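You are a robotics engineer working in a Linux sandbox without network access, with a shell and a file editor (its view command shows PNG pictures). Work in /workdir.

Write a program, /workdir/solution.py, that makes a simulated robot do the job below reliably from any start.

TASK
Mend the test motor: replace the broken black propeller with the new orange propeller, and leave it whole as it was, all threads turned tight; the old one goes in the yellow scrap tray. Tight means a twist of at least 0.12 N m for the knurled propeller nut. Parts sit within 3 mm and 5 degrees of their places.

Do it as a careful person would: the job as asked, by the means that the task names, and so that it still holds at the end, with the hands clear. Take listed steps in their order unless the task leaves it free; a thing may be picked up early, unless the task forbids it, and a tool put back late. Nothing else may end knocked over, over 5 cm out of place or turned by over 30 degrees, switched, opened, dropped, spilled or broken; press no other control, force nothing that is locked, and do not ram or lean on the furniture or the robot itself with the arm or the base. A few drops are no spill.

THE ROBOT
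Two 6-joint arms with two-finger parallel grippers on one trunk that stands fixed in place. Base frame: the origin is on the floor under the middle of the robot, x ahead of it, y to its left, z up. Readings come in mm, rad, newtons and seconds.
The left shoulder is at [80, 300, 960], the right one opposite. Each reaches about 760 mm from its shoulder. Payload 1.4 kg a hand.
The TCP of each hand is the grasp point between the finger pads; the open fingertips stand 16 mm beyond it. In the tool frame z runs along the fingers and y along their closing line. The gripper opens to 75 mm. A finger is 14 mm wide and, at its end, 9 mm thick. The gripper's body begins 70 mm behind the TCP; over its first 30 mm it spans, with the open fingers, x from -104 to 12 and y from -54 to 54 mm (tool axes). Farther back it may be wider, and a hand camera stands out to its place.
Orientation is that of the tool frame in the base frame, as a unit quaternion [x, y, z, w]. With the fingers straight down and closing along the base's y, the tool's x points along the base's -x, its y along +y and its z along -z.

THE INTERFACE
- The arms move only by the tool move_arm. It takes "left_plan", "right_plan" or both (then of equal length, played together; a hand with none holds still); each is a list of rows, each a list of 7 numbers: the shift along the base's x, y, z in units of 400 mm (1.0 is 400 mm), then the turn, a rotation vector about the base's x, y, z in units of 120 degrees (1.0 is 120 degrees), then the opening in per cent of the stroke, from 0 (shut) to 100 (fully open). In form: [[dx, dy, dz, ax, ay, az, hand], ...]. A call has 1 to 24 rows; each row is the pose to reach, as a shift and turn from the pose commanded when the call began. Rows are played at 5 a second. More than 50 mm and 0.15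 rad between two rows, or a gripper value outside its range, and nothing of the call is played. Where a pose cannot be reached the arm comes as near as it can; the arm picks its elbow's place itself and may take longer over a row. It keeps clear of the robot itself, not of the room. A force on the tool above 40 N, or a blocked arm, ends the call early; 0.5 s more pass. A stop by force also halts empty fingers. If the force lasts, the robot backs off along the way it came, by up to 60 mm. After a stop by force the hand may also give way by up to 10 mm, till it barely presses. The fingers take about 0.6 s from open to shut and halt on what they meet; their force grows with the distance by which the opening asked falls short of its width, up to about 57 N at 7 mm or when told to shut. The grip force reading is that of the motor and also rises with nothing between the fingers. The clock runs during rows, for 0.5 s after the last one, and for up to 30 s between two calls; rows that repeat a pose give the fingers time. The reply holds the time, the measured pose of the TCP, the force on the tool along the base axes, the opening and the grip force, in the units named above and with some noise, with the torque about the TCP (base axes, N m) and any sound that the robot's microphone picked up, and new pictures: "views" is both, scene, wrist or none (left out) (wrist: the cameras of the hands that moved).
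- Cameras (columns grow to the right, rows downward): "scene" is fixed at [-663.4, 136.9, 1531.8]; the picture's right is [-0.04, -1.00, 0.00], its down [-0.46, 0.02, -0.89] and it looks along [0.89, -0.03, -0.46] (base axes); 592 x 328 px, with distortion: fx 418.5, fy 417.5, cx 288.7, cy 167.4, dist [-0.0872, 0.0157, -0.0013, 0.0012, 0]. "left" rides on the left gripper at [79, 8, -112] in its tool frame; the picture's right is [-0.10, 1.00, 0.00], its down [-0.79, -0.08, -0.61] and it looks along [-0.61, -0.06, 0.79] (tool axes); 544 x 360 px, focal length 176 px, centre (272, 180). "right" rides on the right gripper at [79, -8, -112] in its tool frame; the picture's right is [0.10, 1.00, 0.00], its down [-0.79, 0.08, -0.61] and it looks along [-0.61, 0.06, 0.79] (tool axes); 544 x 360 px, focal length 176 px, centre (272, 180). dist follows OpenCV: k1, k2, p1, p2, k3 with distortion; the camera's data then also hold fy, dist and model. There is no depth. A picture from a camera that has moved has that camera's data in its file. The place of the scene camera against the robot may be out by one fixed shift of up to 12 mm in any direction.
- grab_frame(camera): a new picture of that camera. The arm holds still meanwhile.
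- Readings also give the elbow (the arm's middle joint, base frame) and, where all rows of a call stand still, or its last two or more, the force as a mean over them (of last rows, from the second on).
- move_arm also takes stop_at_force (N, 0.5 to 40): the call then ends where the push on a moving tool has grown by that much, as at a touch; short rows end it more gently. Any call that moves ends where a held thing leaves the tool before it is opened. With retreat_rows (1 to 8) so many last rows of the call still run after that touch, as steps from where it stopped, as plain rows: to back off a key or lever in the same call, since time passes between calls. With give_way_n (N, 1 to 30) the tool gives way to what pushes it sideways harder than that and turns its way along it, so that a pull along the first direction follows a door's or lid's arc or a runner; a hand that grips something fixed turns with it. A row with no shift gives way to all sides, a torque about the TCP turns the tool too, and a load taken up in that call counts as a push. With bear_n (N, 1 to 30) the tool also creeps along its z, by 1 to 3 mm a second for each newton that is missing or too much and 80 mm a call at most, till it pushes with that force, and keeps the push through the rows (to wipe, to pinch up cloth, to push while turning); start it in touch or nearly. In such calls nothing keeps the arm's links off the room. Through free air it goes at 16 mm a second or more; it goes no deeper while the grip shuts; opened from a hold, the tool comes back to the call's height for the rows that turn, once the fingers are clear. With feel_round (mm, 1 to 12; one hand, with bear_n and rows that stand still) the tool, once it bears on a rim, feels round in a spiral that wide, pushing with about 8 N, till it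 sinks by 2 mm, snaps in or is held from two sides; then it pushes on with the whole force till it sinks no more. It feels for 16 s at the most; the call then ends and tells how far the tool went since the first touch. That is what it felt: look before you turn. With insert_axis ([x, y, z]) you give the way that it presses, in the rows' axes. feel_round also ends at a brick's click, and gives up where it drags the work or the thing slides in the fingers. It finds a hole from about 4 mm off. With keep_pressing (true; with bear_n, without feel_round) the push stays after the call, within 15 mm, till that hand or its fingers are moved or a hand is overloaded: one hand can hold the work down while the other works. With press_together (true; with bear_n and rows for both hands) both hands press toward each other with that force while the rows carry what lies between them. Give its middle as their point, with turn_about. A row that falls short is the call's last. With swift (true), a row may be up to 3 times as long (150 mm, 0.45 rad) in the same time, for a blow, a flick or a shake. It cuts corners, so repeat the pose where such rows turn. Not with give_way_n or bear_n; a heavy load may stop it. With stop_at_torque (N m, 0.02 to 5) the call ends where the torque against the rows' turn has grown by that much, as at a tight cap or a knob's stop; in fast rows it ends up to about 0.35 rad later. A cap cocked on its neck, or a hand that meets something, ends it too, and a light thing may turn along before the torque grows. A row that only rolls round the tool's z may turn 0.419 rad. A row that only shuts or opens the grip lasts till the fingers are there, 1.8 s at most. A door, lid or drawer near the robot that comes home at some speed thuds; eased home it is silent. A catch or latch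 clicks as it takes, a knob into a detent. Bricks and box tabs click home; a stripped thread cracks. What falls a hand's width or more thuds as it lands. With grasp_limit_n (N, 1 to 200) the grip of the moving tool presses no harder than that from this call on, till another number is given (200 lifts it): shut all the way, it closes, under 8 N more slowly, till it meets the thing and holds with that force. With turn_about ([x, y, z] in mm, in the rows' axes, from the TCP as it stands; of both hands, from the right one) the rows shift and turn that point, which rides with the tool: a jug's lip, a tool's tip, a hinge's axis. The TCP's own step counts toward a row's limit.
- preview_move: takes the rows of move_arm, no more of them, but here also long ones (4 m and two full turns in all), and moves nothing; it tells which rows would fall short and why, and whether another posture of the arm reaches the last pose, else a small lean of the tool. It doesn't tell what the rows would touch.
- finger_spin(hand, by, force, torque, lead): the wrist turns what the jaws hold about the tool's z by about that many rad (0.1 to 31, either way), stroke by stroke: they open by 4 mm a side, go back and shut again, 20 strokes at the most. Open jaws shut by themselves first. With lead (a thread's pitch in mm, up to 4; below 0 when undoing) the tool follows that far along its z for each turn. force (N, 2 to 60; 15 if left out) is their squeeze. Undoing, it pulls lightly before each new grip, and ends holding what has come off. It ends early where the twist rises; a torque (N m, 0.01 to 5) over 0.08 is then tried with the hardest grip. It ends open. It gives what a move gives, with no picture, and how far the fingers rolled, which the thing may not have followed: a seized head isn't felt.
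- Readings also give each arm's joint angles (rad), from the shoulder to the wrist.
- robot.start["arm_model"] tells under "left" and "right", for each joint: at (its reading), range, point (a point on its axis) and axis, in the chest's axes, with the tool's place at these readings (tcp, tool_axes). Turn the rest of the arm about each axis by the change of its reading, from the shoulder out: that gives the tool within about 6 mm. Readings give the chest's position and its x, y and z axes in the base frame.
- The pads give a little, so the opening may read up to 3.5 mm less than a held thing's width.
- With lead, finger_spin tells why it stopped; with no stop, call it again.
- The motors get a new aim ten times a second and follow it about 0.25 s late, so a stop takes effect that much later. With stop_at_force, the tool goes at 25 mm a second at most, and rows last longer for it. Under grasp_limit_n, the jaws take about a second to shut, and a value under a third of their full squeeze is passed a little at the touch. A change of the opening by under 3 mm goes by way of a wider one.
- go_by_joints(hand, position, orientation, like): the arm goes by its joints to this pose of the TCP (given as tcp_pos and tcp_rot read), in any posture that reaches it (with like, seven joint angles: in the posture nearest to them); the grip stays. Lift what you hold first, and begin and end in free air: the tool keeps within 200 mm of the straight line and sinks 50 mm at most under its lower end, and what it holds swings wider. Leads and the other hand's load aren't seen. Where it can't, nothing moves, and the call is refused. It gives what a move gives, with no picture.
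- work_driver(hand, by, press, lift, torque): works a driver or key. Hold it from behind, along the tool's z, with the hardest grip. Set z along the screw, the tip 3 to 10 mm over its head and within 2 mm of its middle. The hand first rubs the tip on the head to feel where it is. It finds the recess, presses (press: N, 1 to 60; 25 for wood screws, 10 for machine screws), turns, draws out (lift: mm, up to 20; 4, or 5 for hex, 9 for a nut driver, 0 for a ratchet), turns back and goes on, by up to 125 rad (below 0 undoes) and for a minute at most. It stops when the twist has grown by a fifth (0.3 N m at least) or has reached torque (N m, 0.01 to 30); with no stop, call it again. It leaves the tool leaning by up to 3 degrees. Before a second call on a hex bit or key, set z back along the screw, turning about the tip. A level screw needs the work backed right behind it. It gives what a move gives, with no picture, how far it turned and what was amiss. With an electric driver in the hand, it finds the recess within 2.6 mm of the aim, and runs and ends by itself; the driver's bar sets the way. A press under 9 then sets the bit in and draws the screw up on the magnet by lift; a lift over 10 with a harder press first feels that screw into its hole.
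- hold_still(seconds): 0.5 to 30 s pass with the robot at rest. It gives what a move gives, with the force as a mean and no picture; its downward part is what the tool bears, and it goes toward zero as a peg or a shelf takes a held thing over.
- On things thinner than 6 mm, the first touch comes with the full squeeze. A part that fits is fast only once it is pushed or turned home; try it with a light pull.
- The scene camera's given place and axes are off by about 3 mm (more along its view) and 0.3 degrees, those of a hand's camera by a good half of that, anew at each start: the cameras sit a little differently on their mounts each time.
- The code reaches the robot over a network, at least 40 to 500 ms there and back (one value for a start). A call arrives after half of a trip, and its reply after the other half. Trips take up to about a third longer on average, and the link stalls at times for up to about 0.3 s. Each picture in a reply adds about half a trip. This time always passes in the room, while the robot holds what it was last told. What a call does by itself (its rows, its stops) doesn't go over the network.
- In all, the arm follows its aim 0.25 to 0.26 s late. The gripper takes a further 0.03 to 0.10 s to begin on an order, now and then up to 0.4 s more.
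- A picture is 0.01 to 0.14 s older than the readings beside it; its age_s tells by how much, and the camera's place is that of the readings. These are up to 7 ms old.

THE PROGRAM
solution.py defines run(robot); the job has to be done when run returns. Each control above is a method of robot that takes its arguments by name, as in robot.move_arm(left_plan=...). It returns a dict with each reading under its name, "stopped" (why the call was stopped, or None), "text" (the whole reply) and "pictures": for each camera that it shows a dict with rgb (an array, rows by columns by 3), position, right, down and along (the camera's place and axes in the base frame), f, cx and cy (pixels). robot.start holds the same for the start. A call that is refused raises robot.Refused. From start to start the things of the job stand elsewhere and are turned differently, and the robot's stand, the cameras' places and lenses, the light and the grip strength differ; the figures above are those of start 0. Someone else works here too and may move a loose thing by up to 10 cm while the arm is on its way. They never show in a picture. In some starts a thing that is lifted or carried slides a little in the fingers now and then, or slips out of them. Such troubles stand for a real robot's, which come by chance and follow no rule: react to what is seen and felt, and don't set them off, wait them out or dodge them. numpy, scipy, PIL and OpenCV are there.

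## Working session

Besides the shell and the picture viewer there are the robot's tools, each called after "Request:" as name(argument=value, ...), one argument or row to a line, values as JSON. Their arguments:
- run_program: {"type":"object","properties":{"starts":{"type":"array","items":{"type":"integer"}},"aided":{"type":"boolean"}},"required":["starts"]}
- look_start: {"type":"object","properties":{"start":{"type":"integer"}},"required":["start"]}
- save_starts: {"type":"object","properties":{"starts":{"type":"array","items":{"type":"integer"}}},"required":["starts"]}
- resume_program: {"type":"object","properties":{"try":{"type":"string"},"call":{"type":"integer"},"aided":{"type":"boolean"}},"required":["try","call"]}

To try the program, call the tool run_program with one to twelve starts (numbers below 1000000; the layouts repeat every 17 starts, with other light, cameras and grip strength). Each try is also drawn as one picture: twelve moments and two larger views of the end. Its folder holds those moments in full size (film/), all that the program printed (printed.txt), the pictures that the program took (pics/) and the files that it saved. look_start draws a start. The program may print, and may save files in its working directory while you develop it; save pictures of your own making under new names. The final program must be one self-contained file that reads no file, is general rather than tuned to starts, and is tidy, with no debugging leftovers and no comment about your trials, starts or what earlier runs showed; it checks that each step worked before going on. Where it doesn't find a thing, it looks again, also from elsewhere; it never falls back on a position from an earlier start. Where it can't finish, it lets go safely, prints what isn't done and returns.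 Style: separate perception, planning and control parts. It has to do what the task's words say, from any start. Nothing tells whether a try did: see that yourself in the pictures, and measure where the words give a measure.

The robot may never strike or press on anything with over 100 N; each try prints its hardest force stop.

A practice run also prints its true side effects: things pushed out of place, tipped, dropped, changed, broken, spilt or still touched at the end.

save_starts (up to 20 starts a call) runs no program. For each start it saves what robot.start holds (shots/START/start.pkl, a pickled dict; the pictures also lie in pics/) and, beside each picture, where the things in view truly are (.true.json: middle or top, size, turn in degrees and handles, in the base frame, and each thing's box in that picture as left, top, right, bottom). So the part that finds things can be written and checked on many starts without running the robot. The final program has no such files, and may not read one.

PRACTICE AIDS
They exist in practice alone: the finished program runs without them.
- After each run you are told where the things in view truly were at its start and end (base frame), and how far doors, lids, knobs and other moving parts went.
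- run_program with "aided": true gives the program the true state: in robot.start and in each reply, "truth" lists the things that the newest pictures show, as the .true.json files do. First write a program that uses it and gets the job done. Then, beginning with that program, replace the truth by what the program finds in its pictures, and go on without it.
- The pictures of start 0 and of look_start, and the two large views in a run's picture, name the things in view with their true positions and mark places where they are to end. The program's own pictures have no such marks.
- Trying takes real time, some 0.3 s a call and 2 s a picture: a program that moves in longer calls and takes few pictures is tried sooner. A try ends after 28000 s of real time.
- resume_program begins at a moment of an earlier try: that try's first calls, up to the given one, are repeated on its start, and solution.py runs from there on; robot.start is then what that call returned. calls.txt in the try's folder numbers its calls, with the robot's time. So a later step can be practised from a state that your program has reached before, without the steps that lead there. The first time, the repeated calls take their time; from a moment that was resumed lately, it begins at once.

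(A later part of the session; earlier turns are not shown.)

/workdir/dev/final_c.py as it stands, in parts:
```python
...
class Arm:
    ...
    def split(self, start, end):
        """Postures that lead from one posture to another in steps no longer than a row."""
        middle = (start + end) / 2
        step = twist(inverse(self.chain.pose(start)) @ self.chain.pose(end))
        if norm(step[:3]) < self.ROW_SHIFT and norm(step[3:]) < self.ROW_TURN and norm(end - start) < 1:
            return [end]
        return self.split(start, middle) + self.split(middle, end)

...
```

View /workdir/dev/nut050.png

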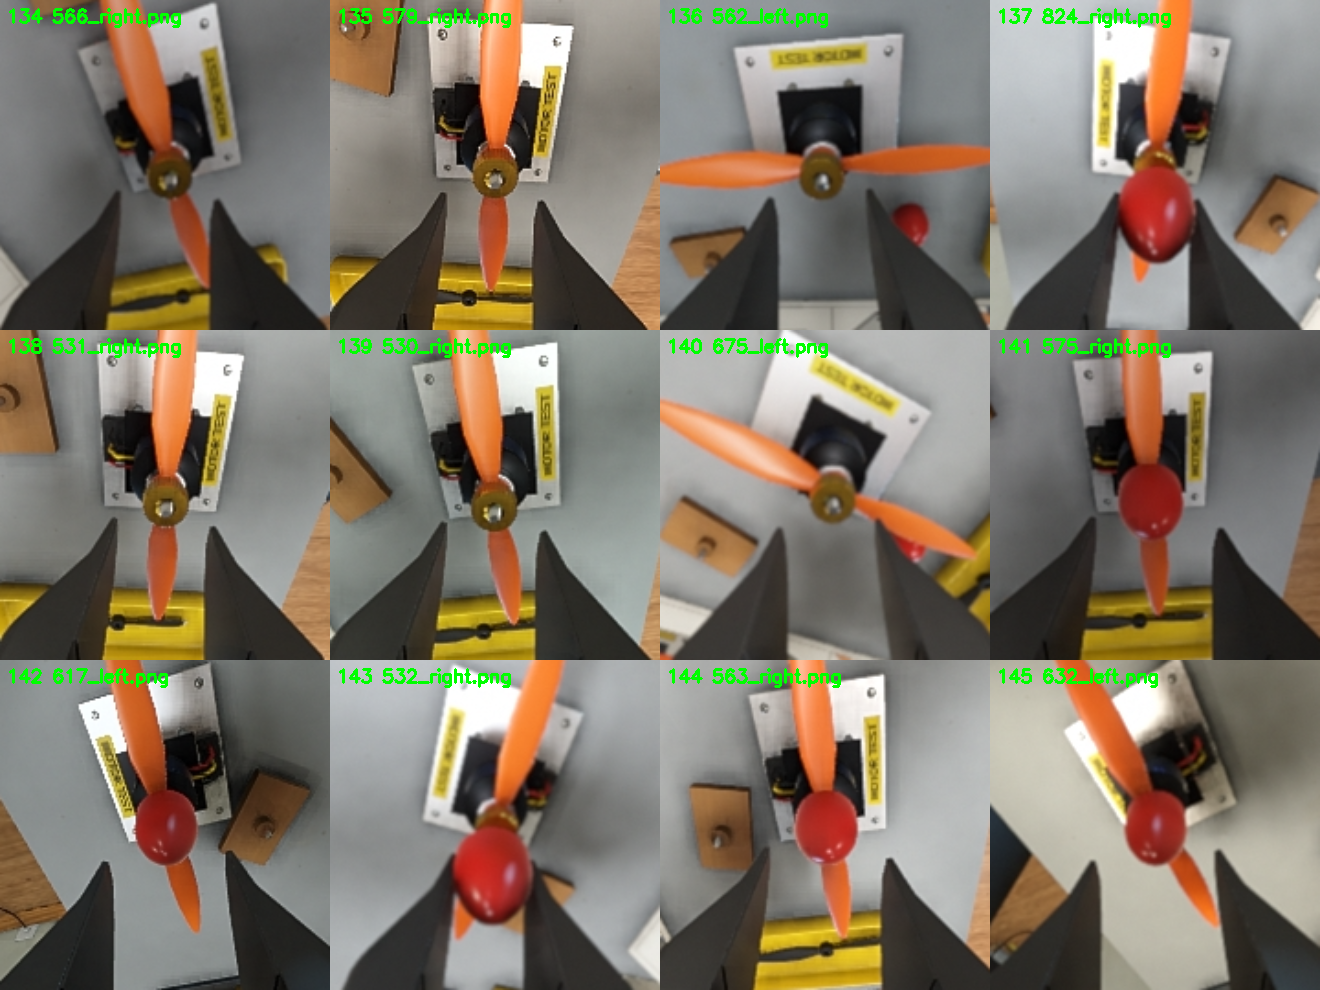

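View /workdir/dev/slip050.png

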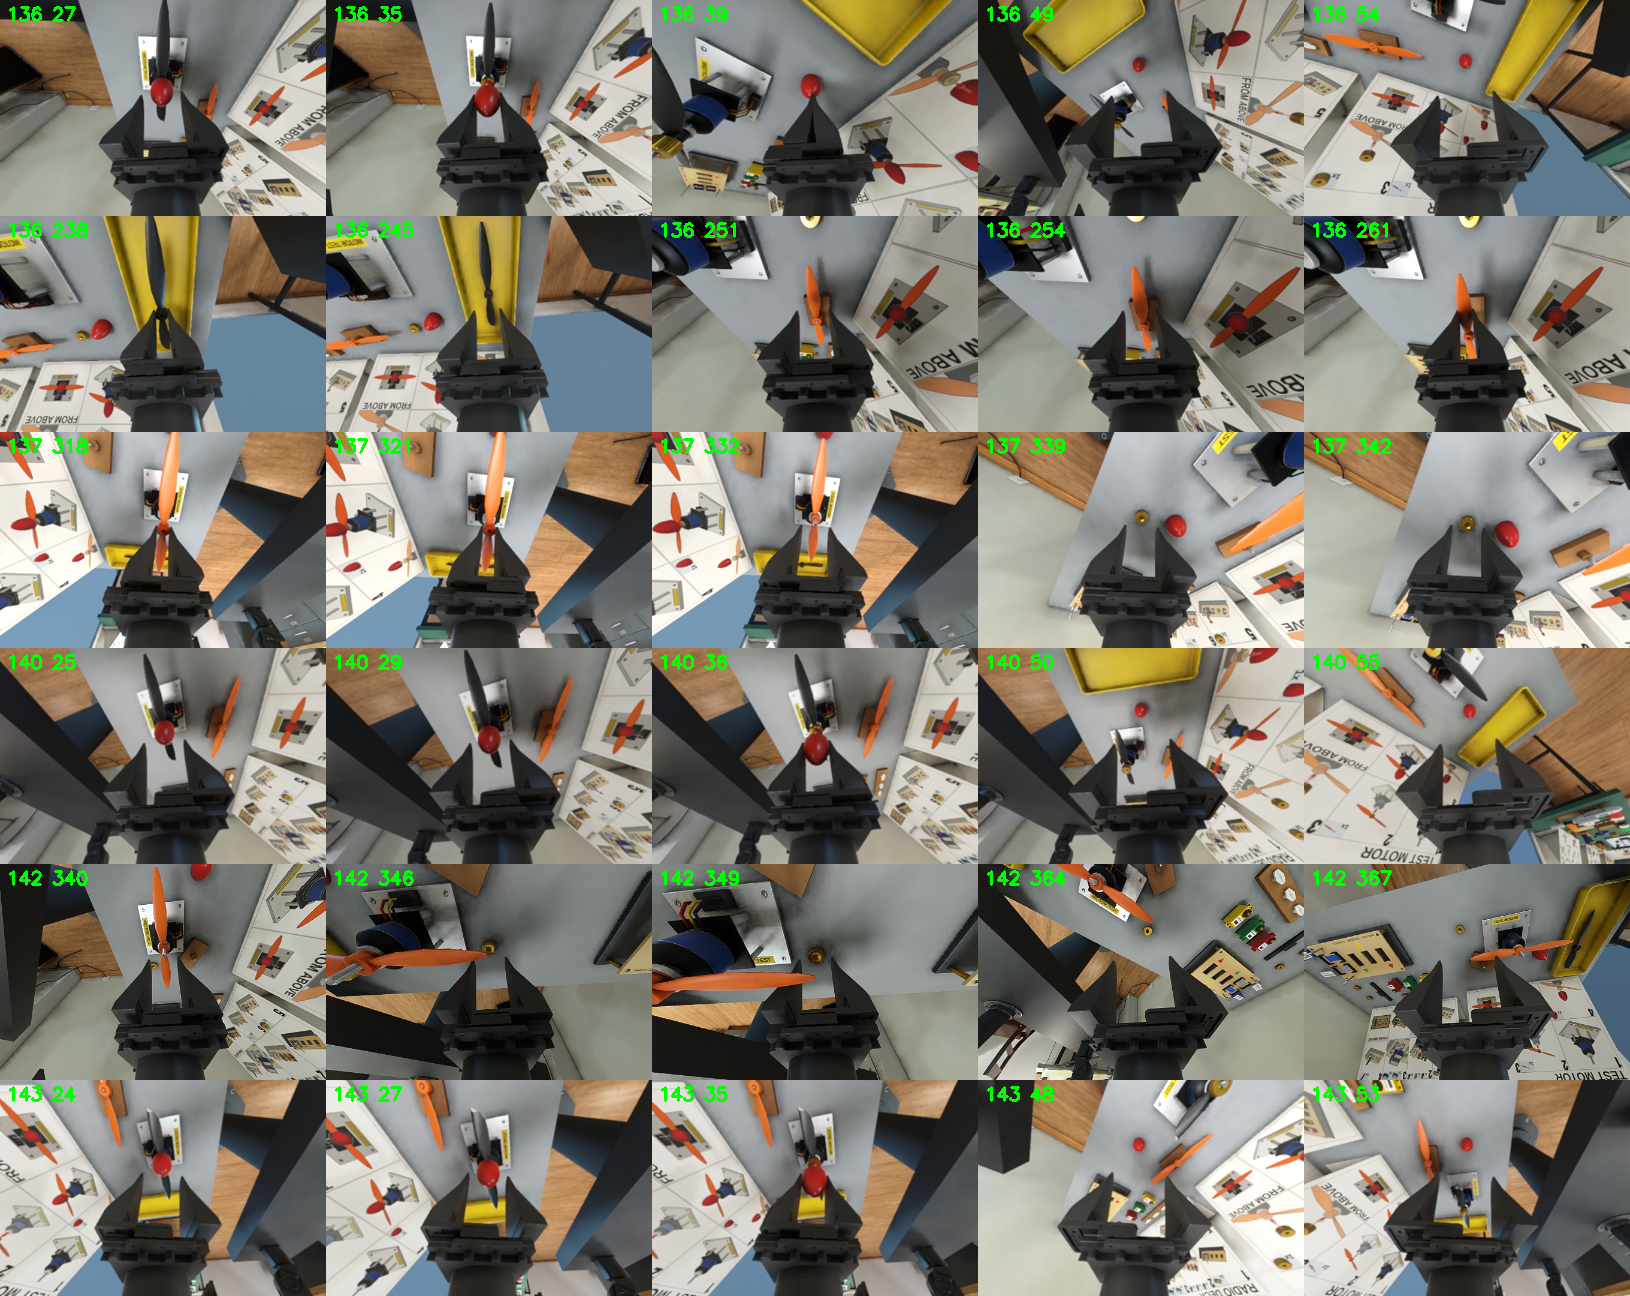

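```bash
cd /workdir; python - <<'E'
import glob,cv2,numpy as np
num=lambda f:int(f.split('/')[-1].split('_')[0])
def tile(s,f):
    im=cv2.resize(cv2.imread(f),(326,216));cv2.putText(im,f'{s} {num(f)}',(6,20),0,0.6,(0,255,0),2);return im
rows=[]
for s in (141,144,145):
    F=sorted(glob.glob(f'runs/050_start{s}/pics/*.png'));rows.append(np.hstack([tile(s,f) for f in F[-10:-5]]))
F=[f for f in sorted(glob.glob('runs/050_start140/pics/*.png')) if 210<num(f)<335]
print([num(f) for f in F])
T=[tile(140,f) for f in F[:25]]
T+=[np.zeros_like(T[0])]*(-len(T)%5)
rows+=[np.hstack(T[i:i+5]) for i in range(0,len(T),5)]
cv2.imwrite('dev/m050.png',np.vstack(rows))
E
```

```text
[213, 219, 222, 228, 233, 235, 242, 248, 251, 257, 262, 270, 275, 282, 284, 287, 290, 292, 294, 297, 300, 302, 304, 307, 310, 312, 316, 318, 320, 323, 327, 330, 332]
```

View /workdir/dev/m050.png

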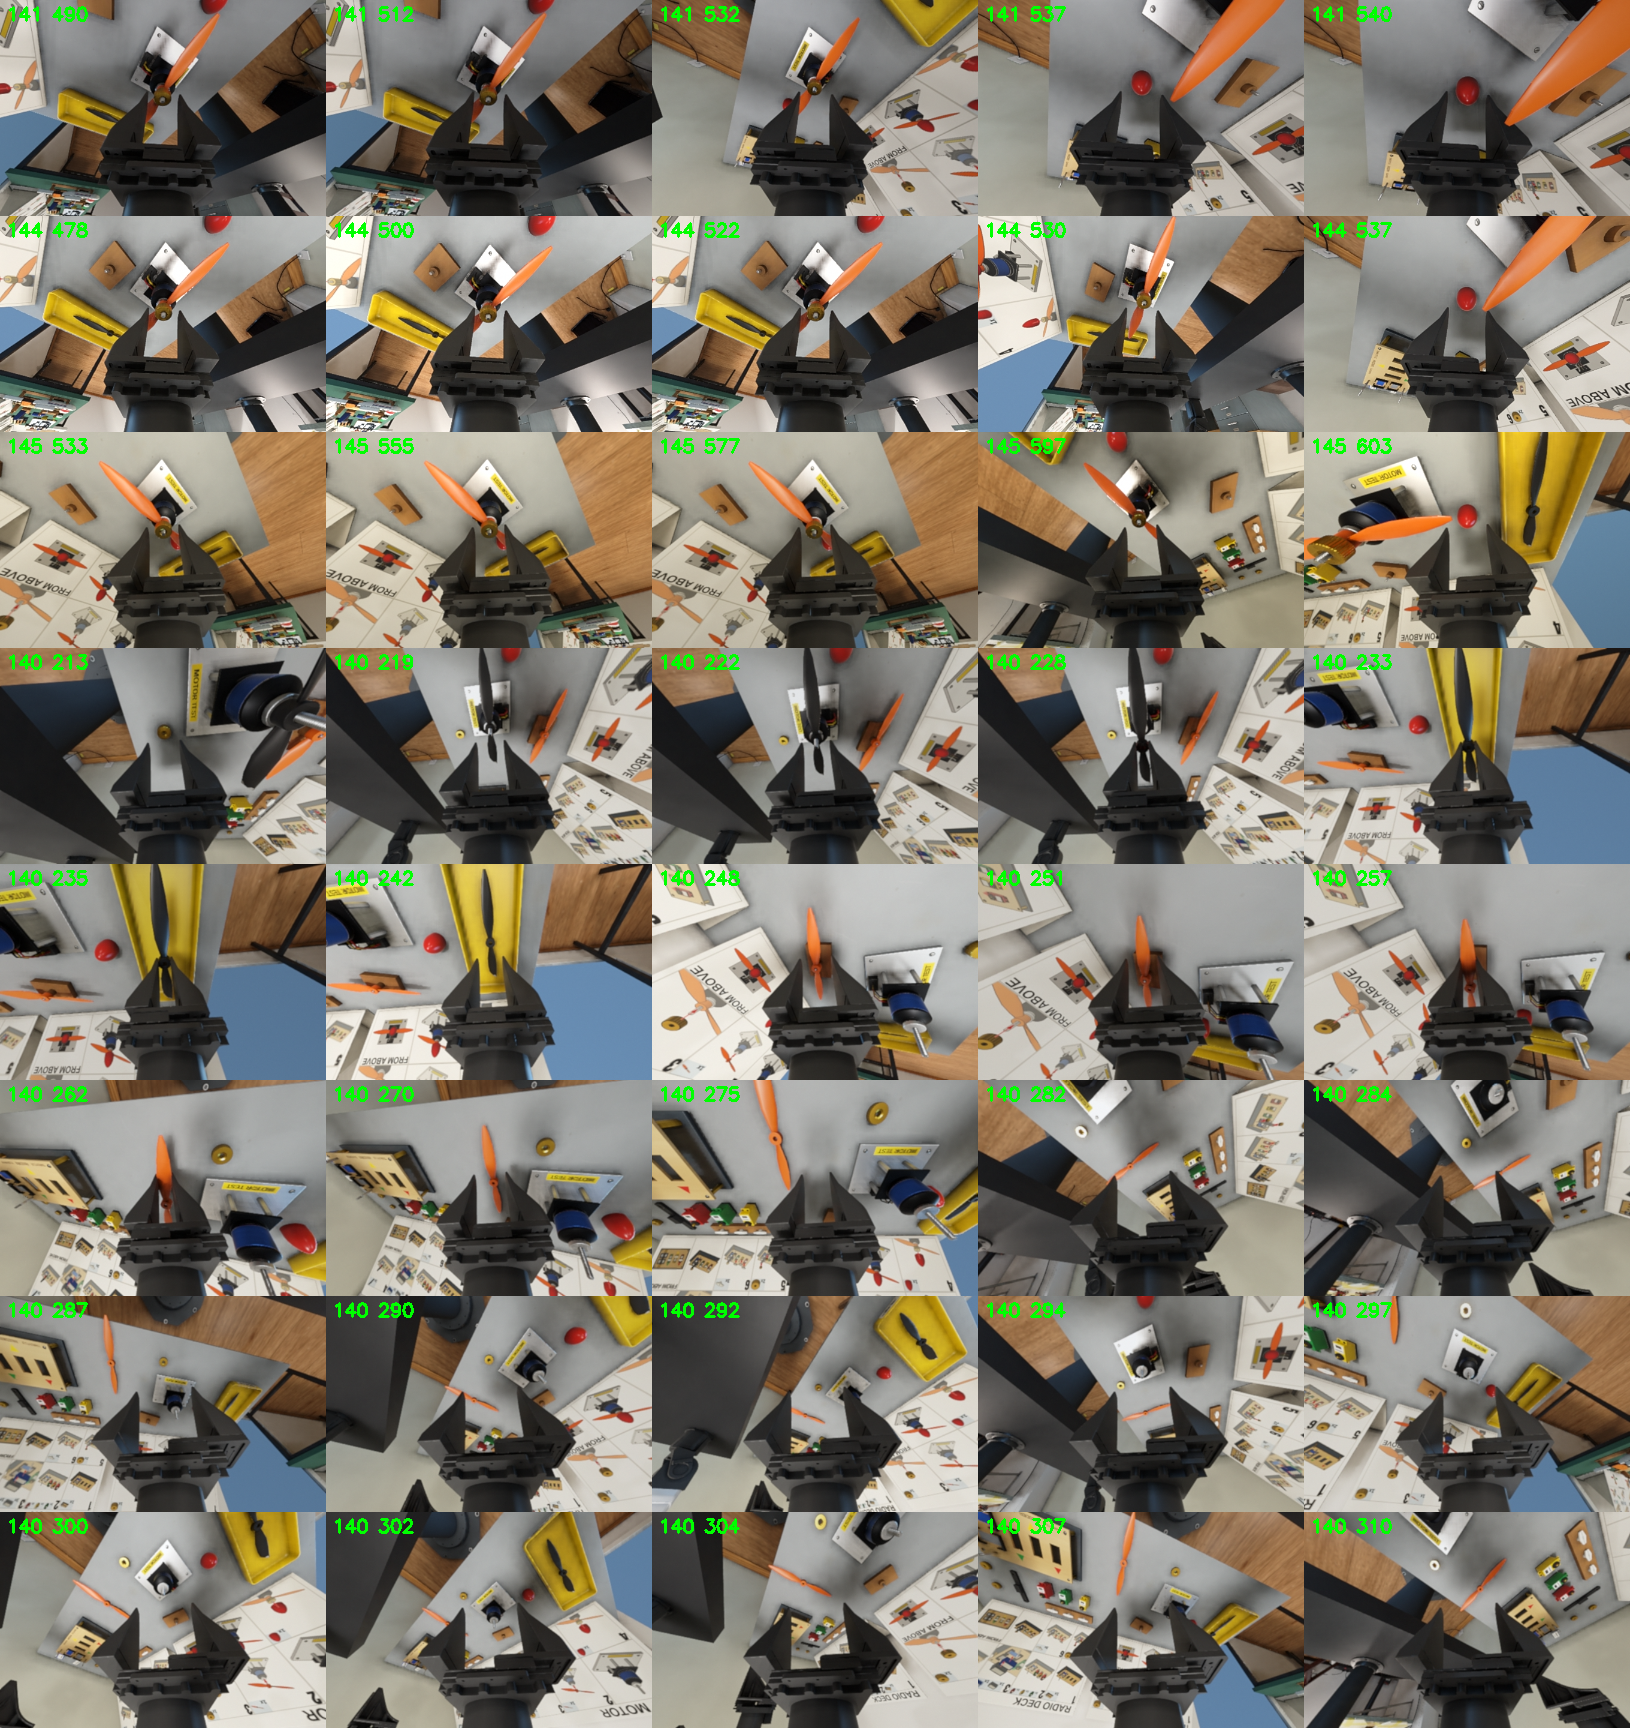

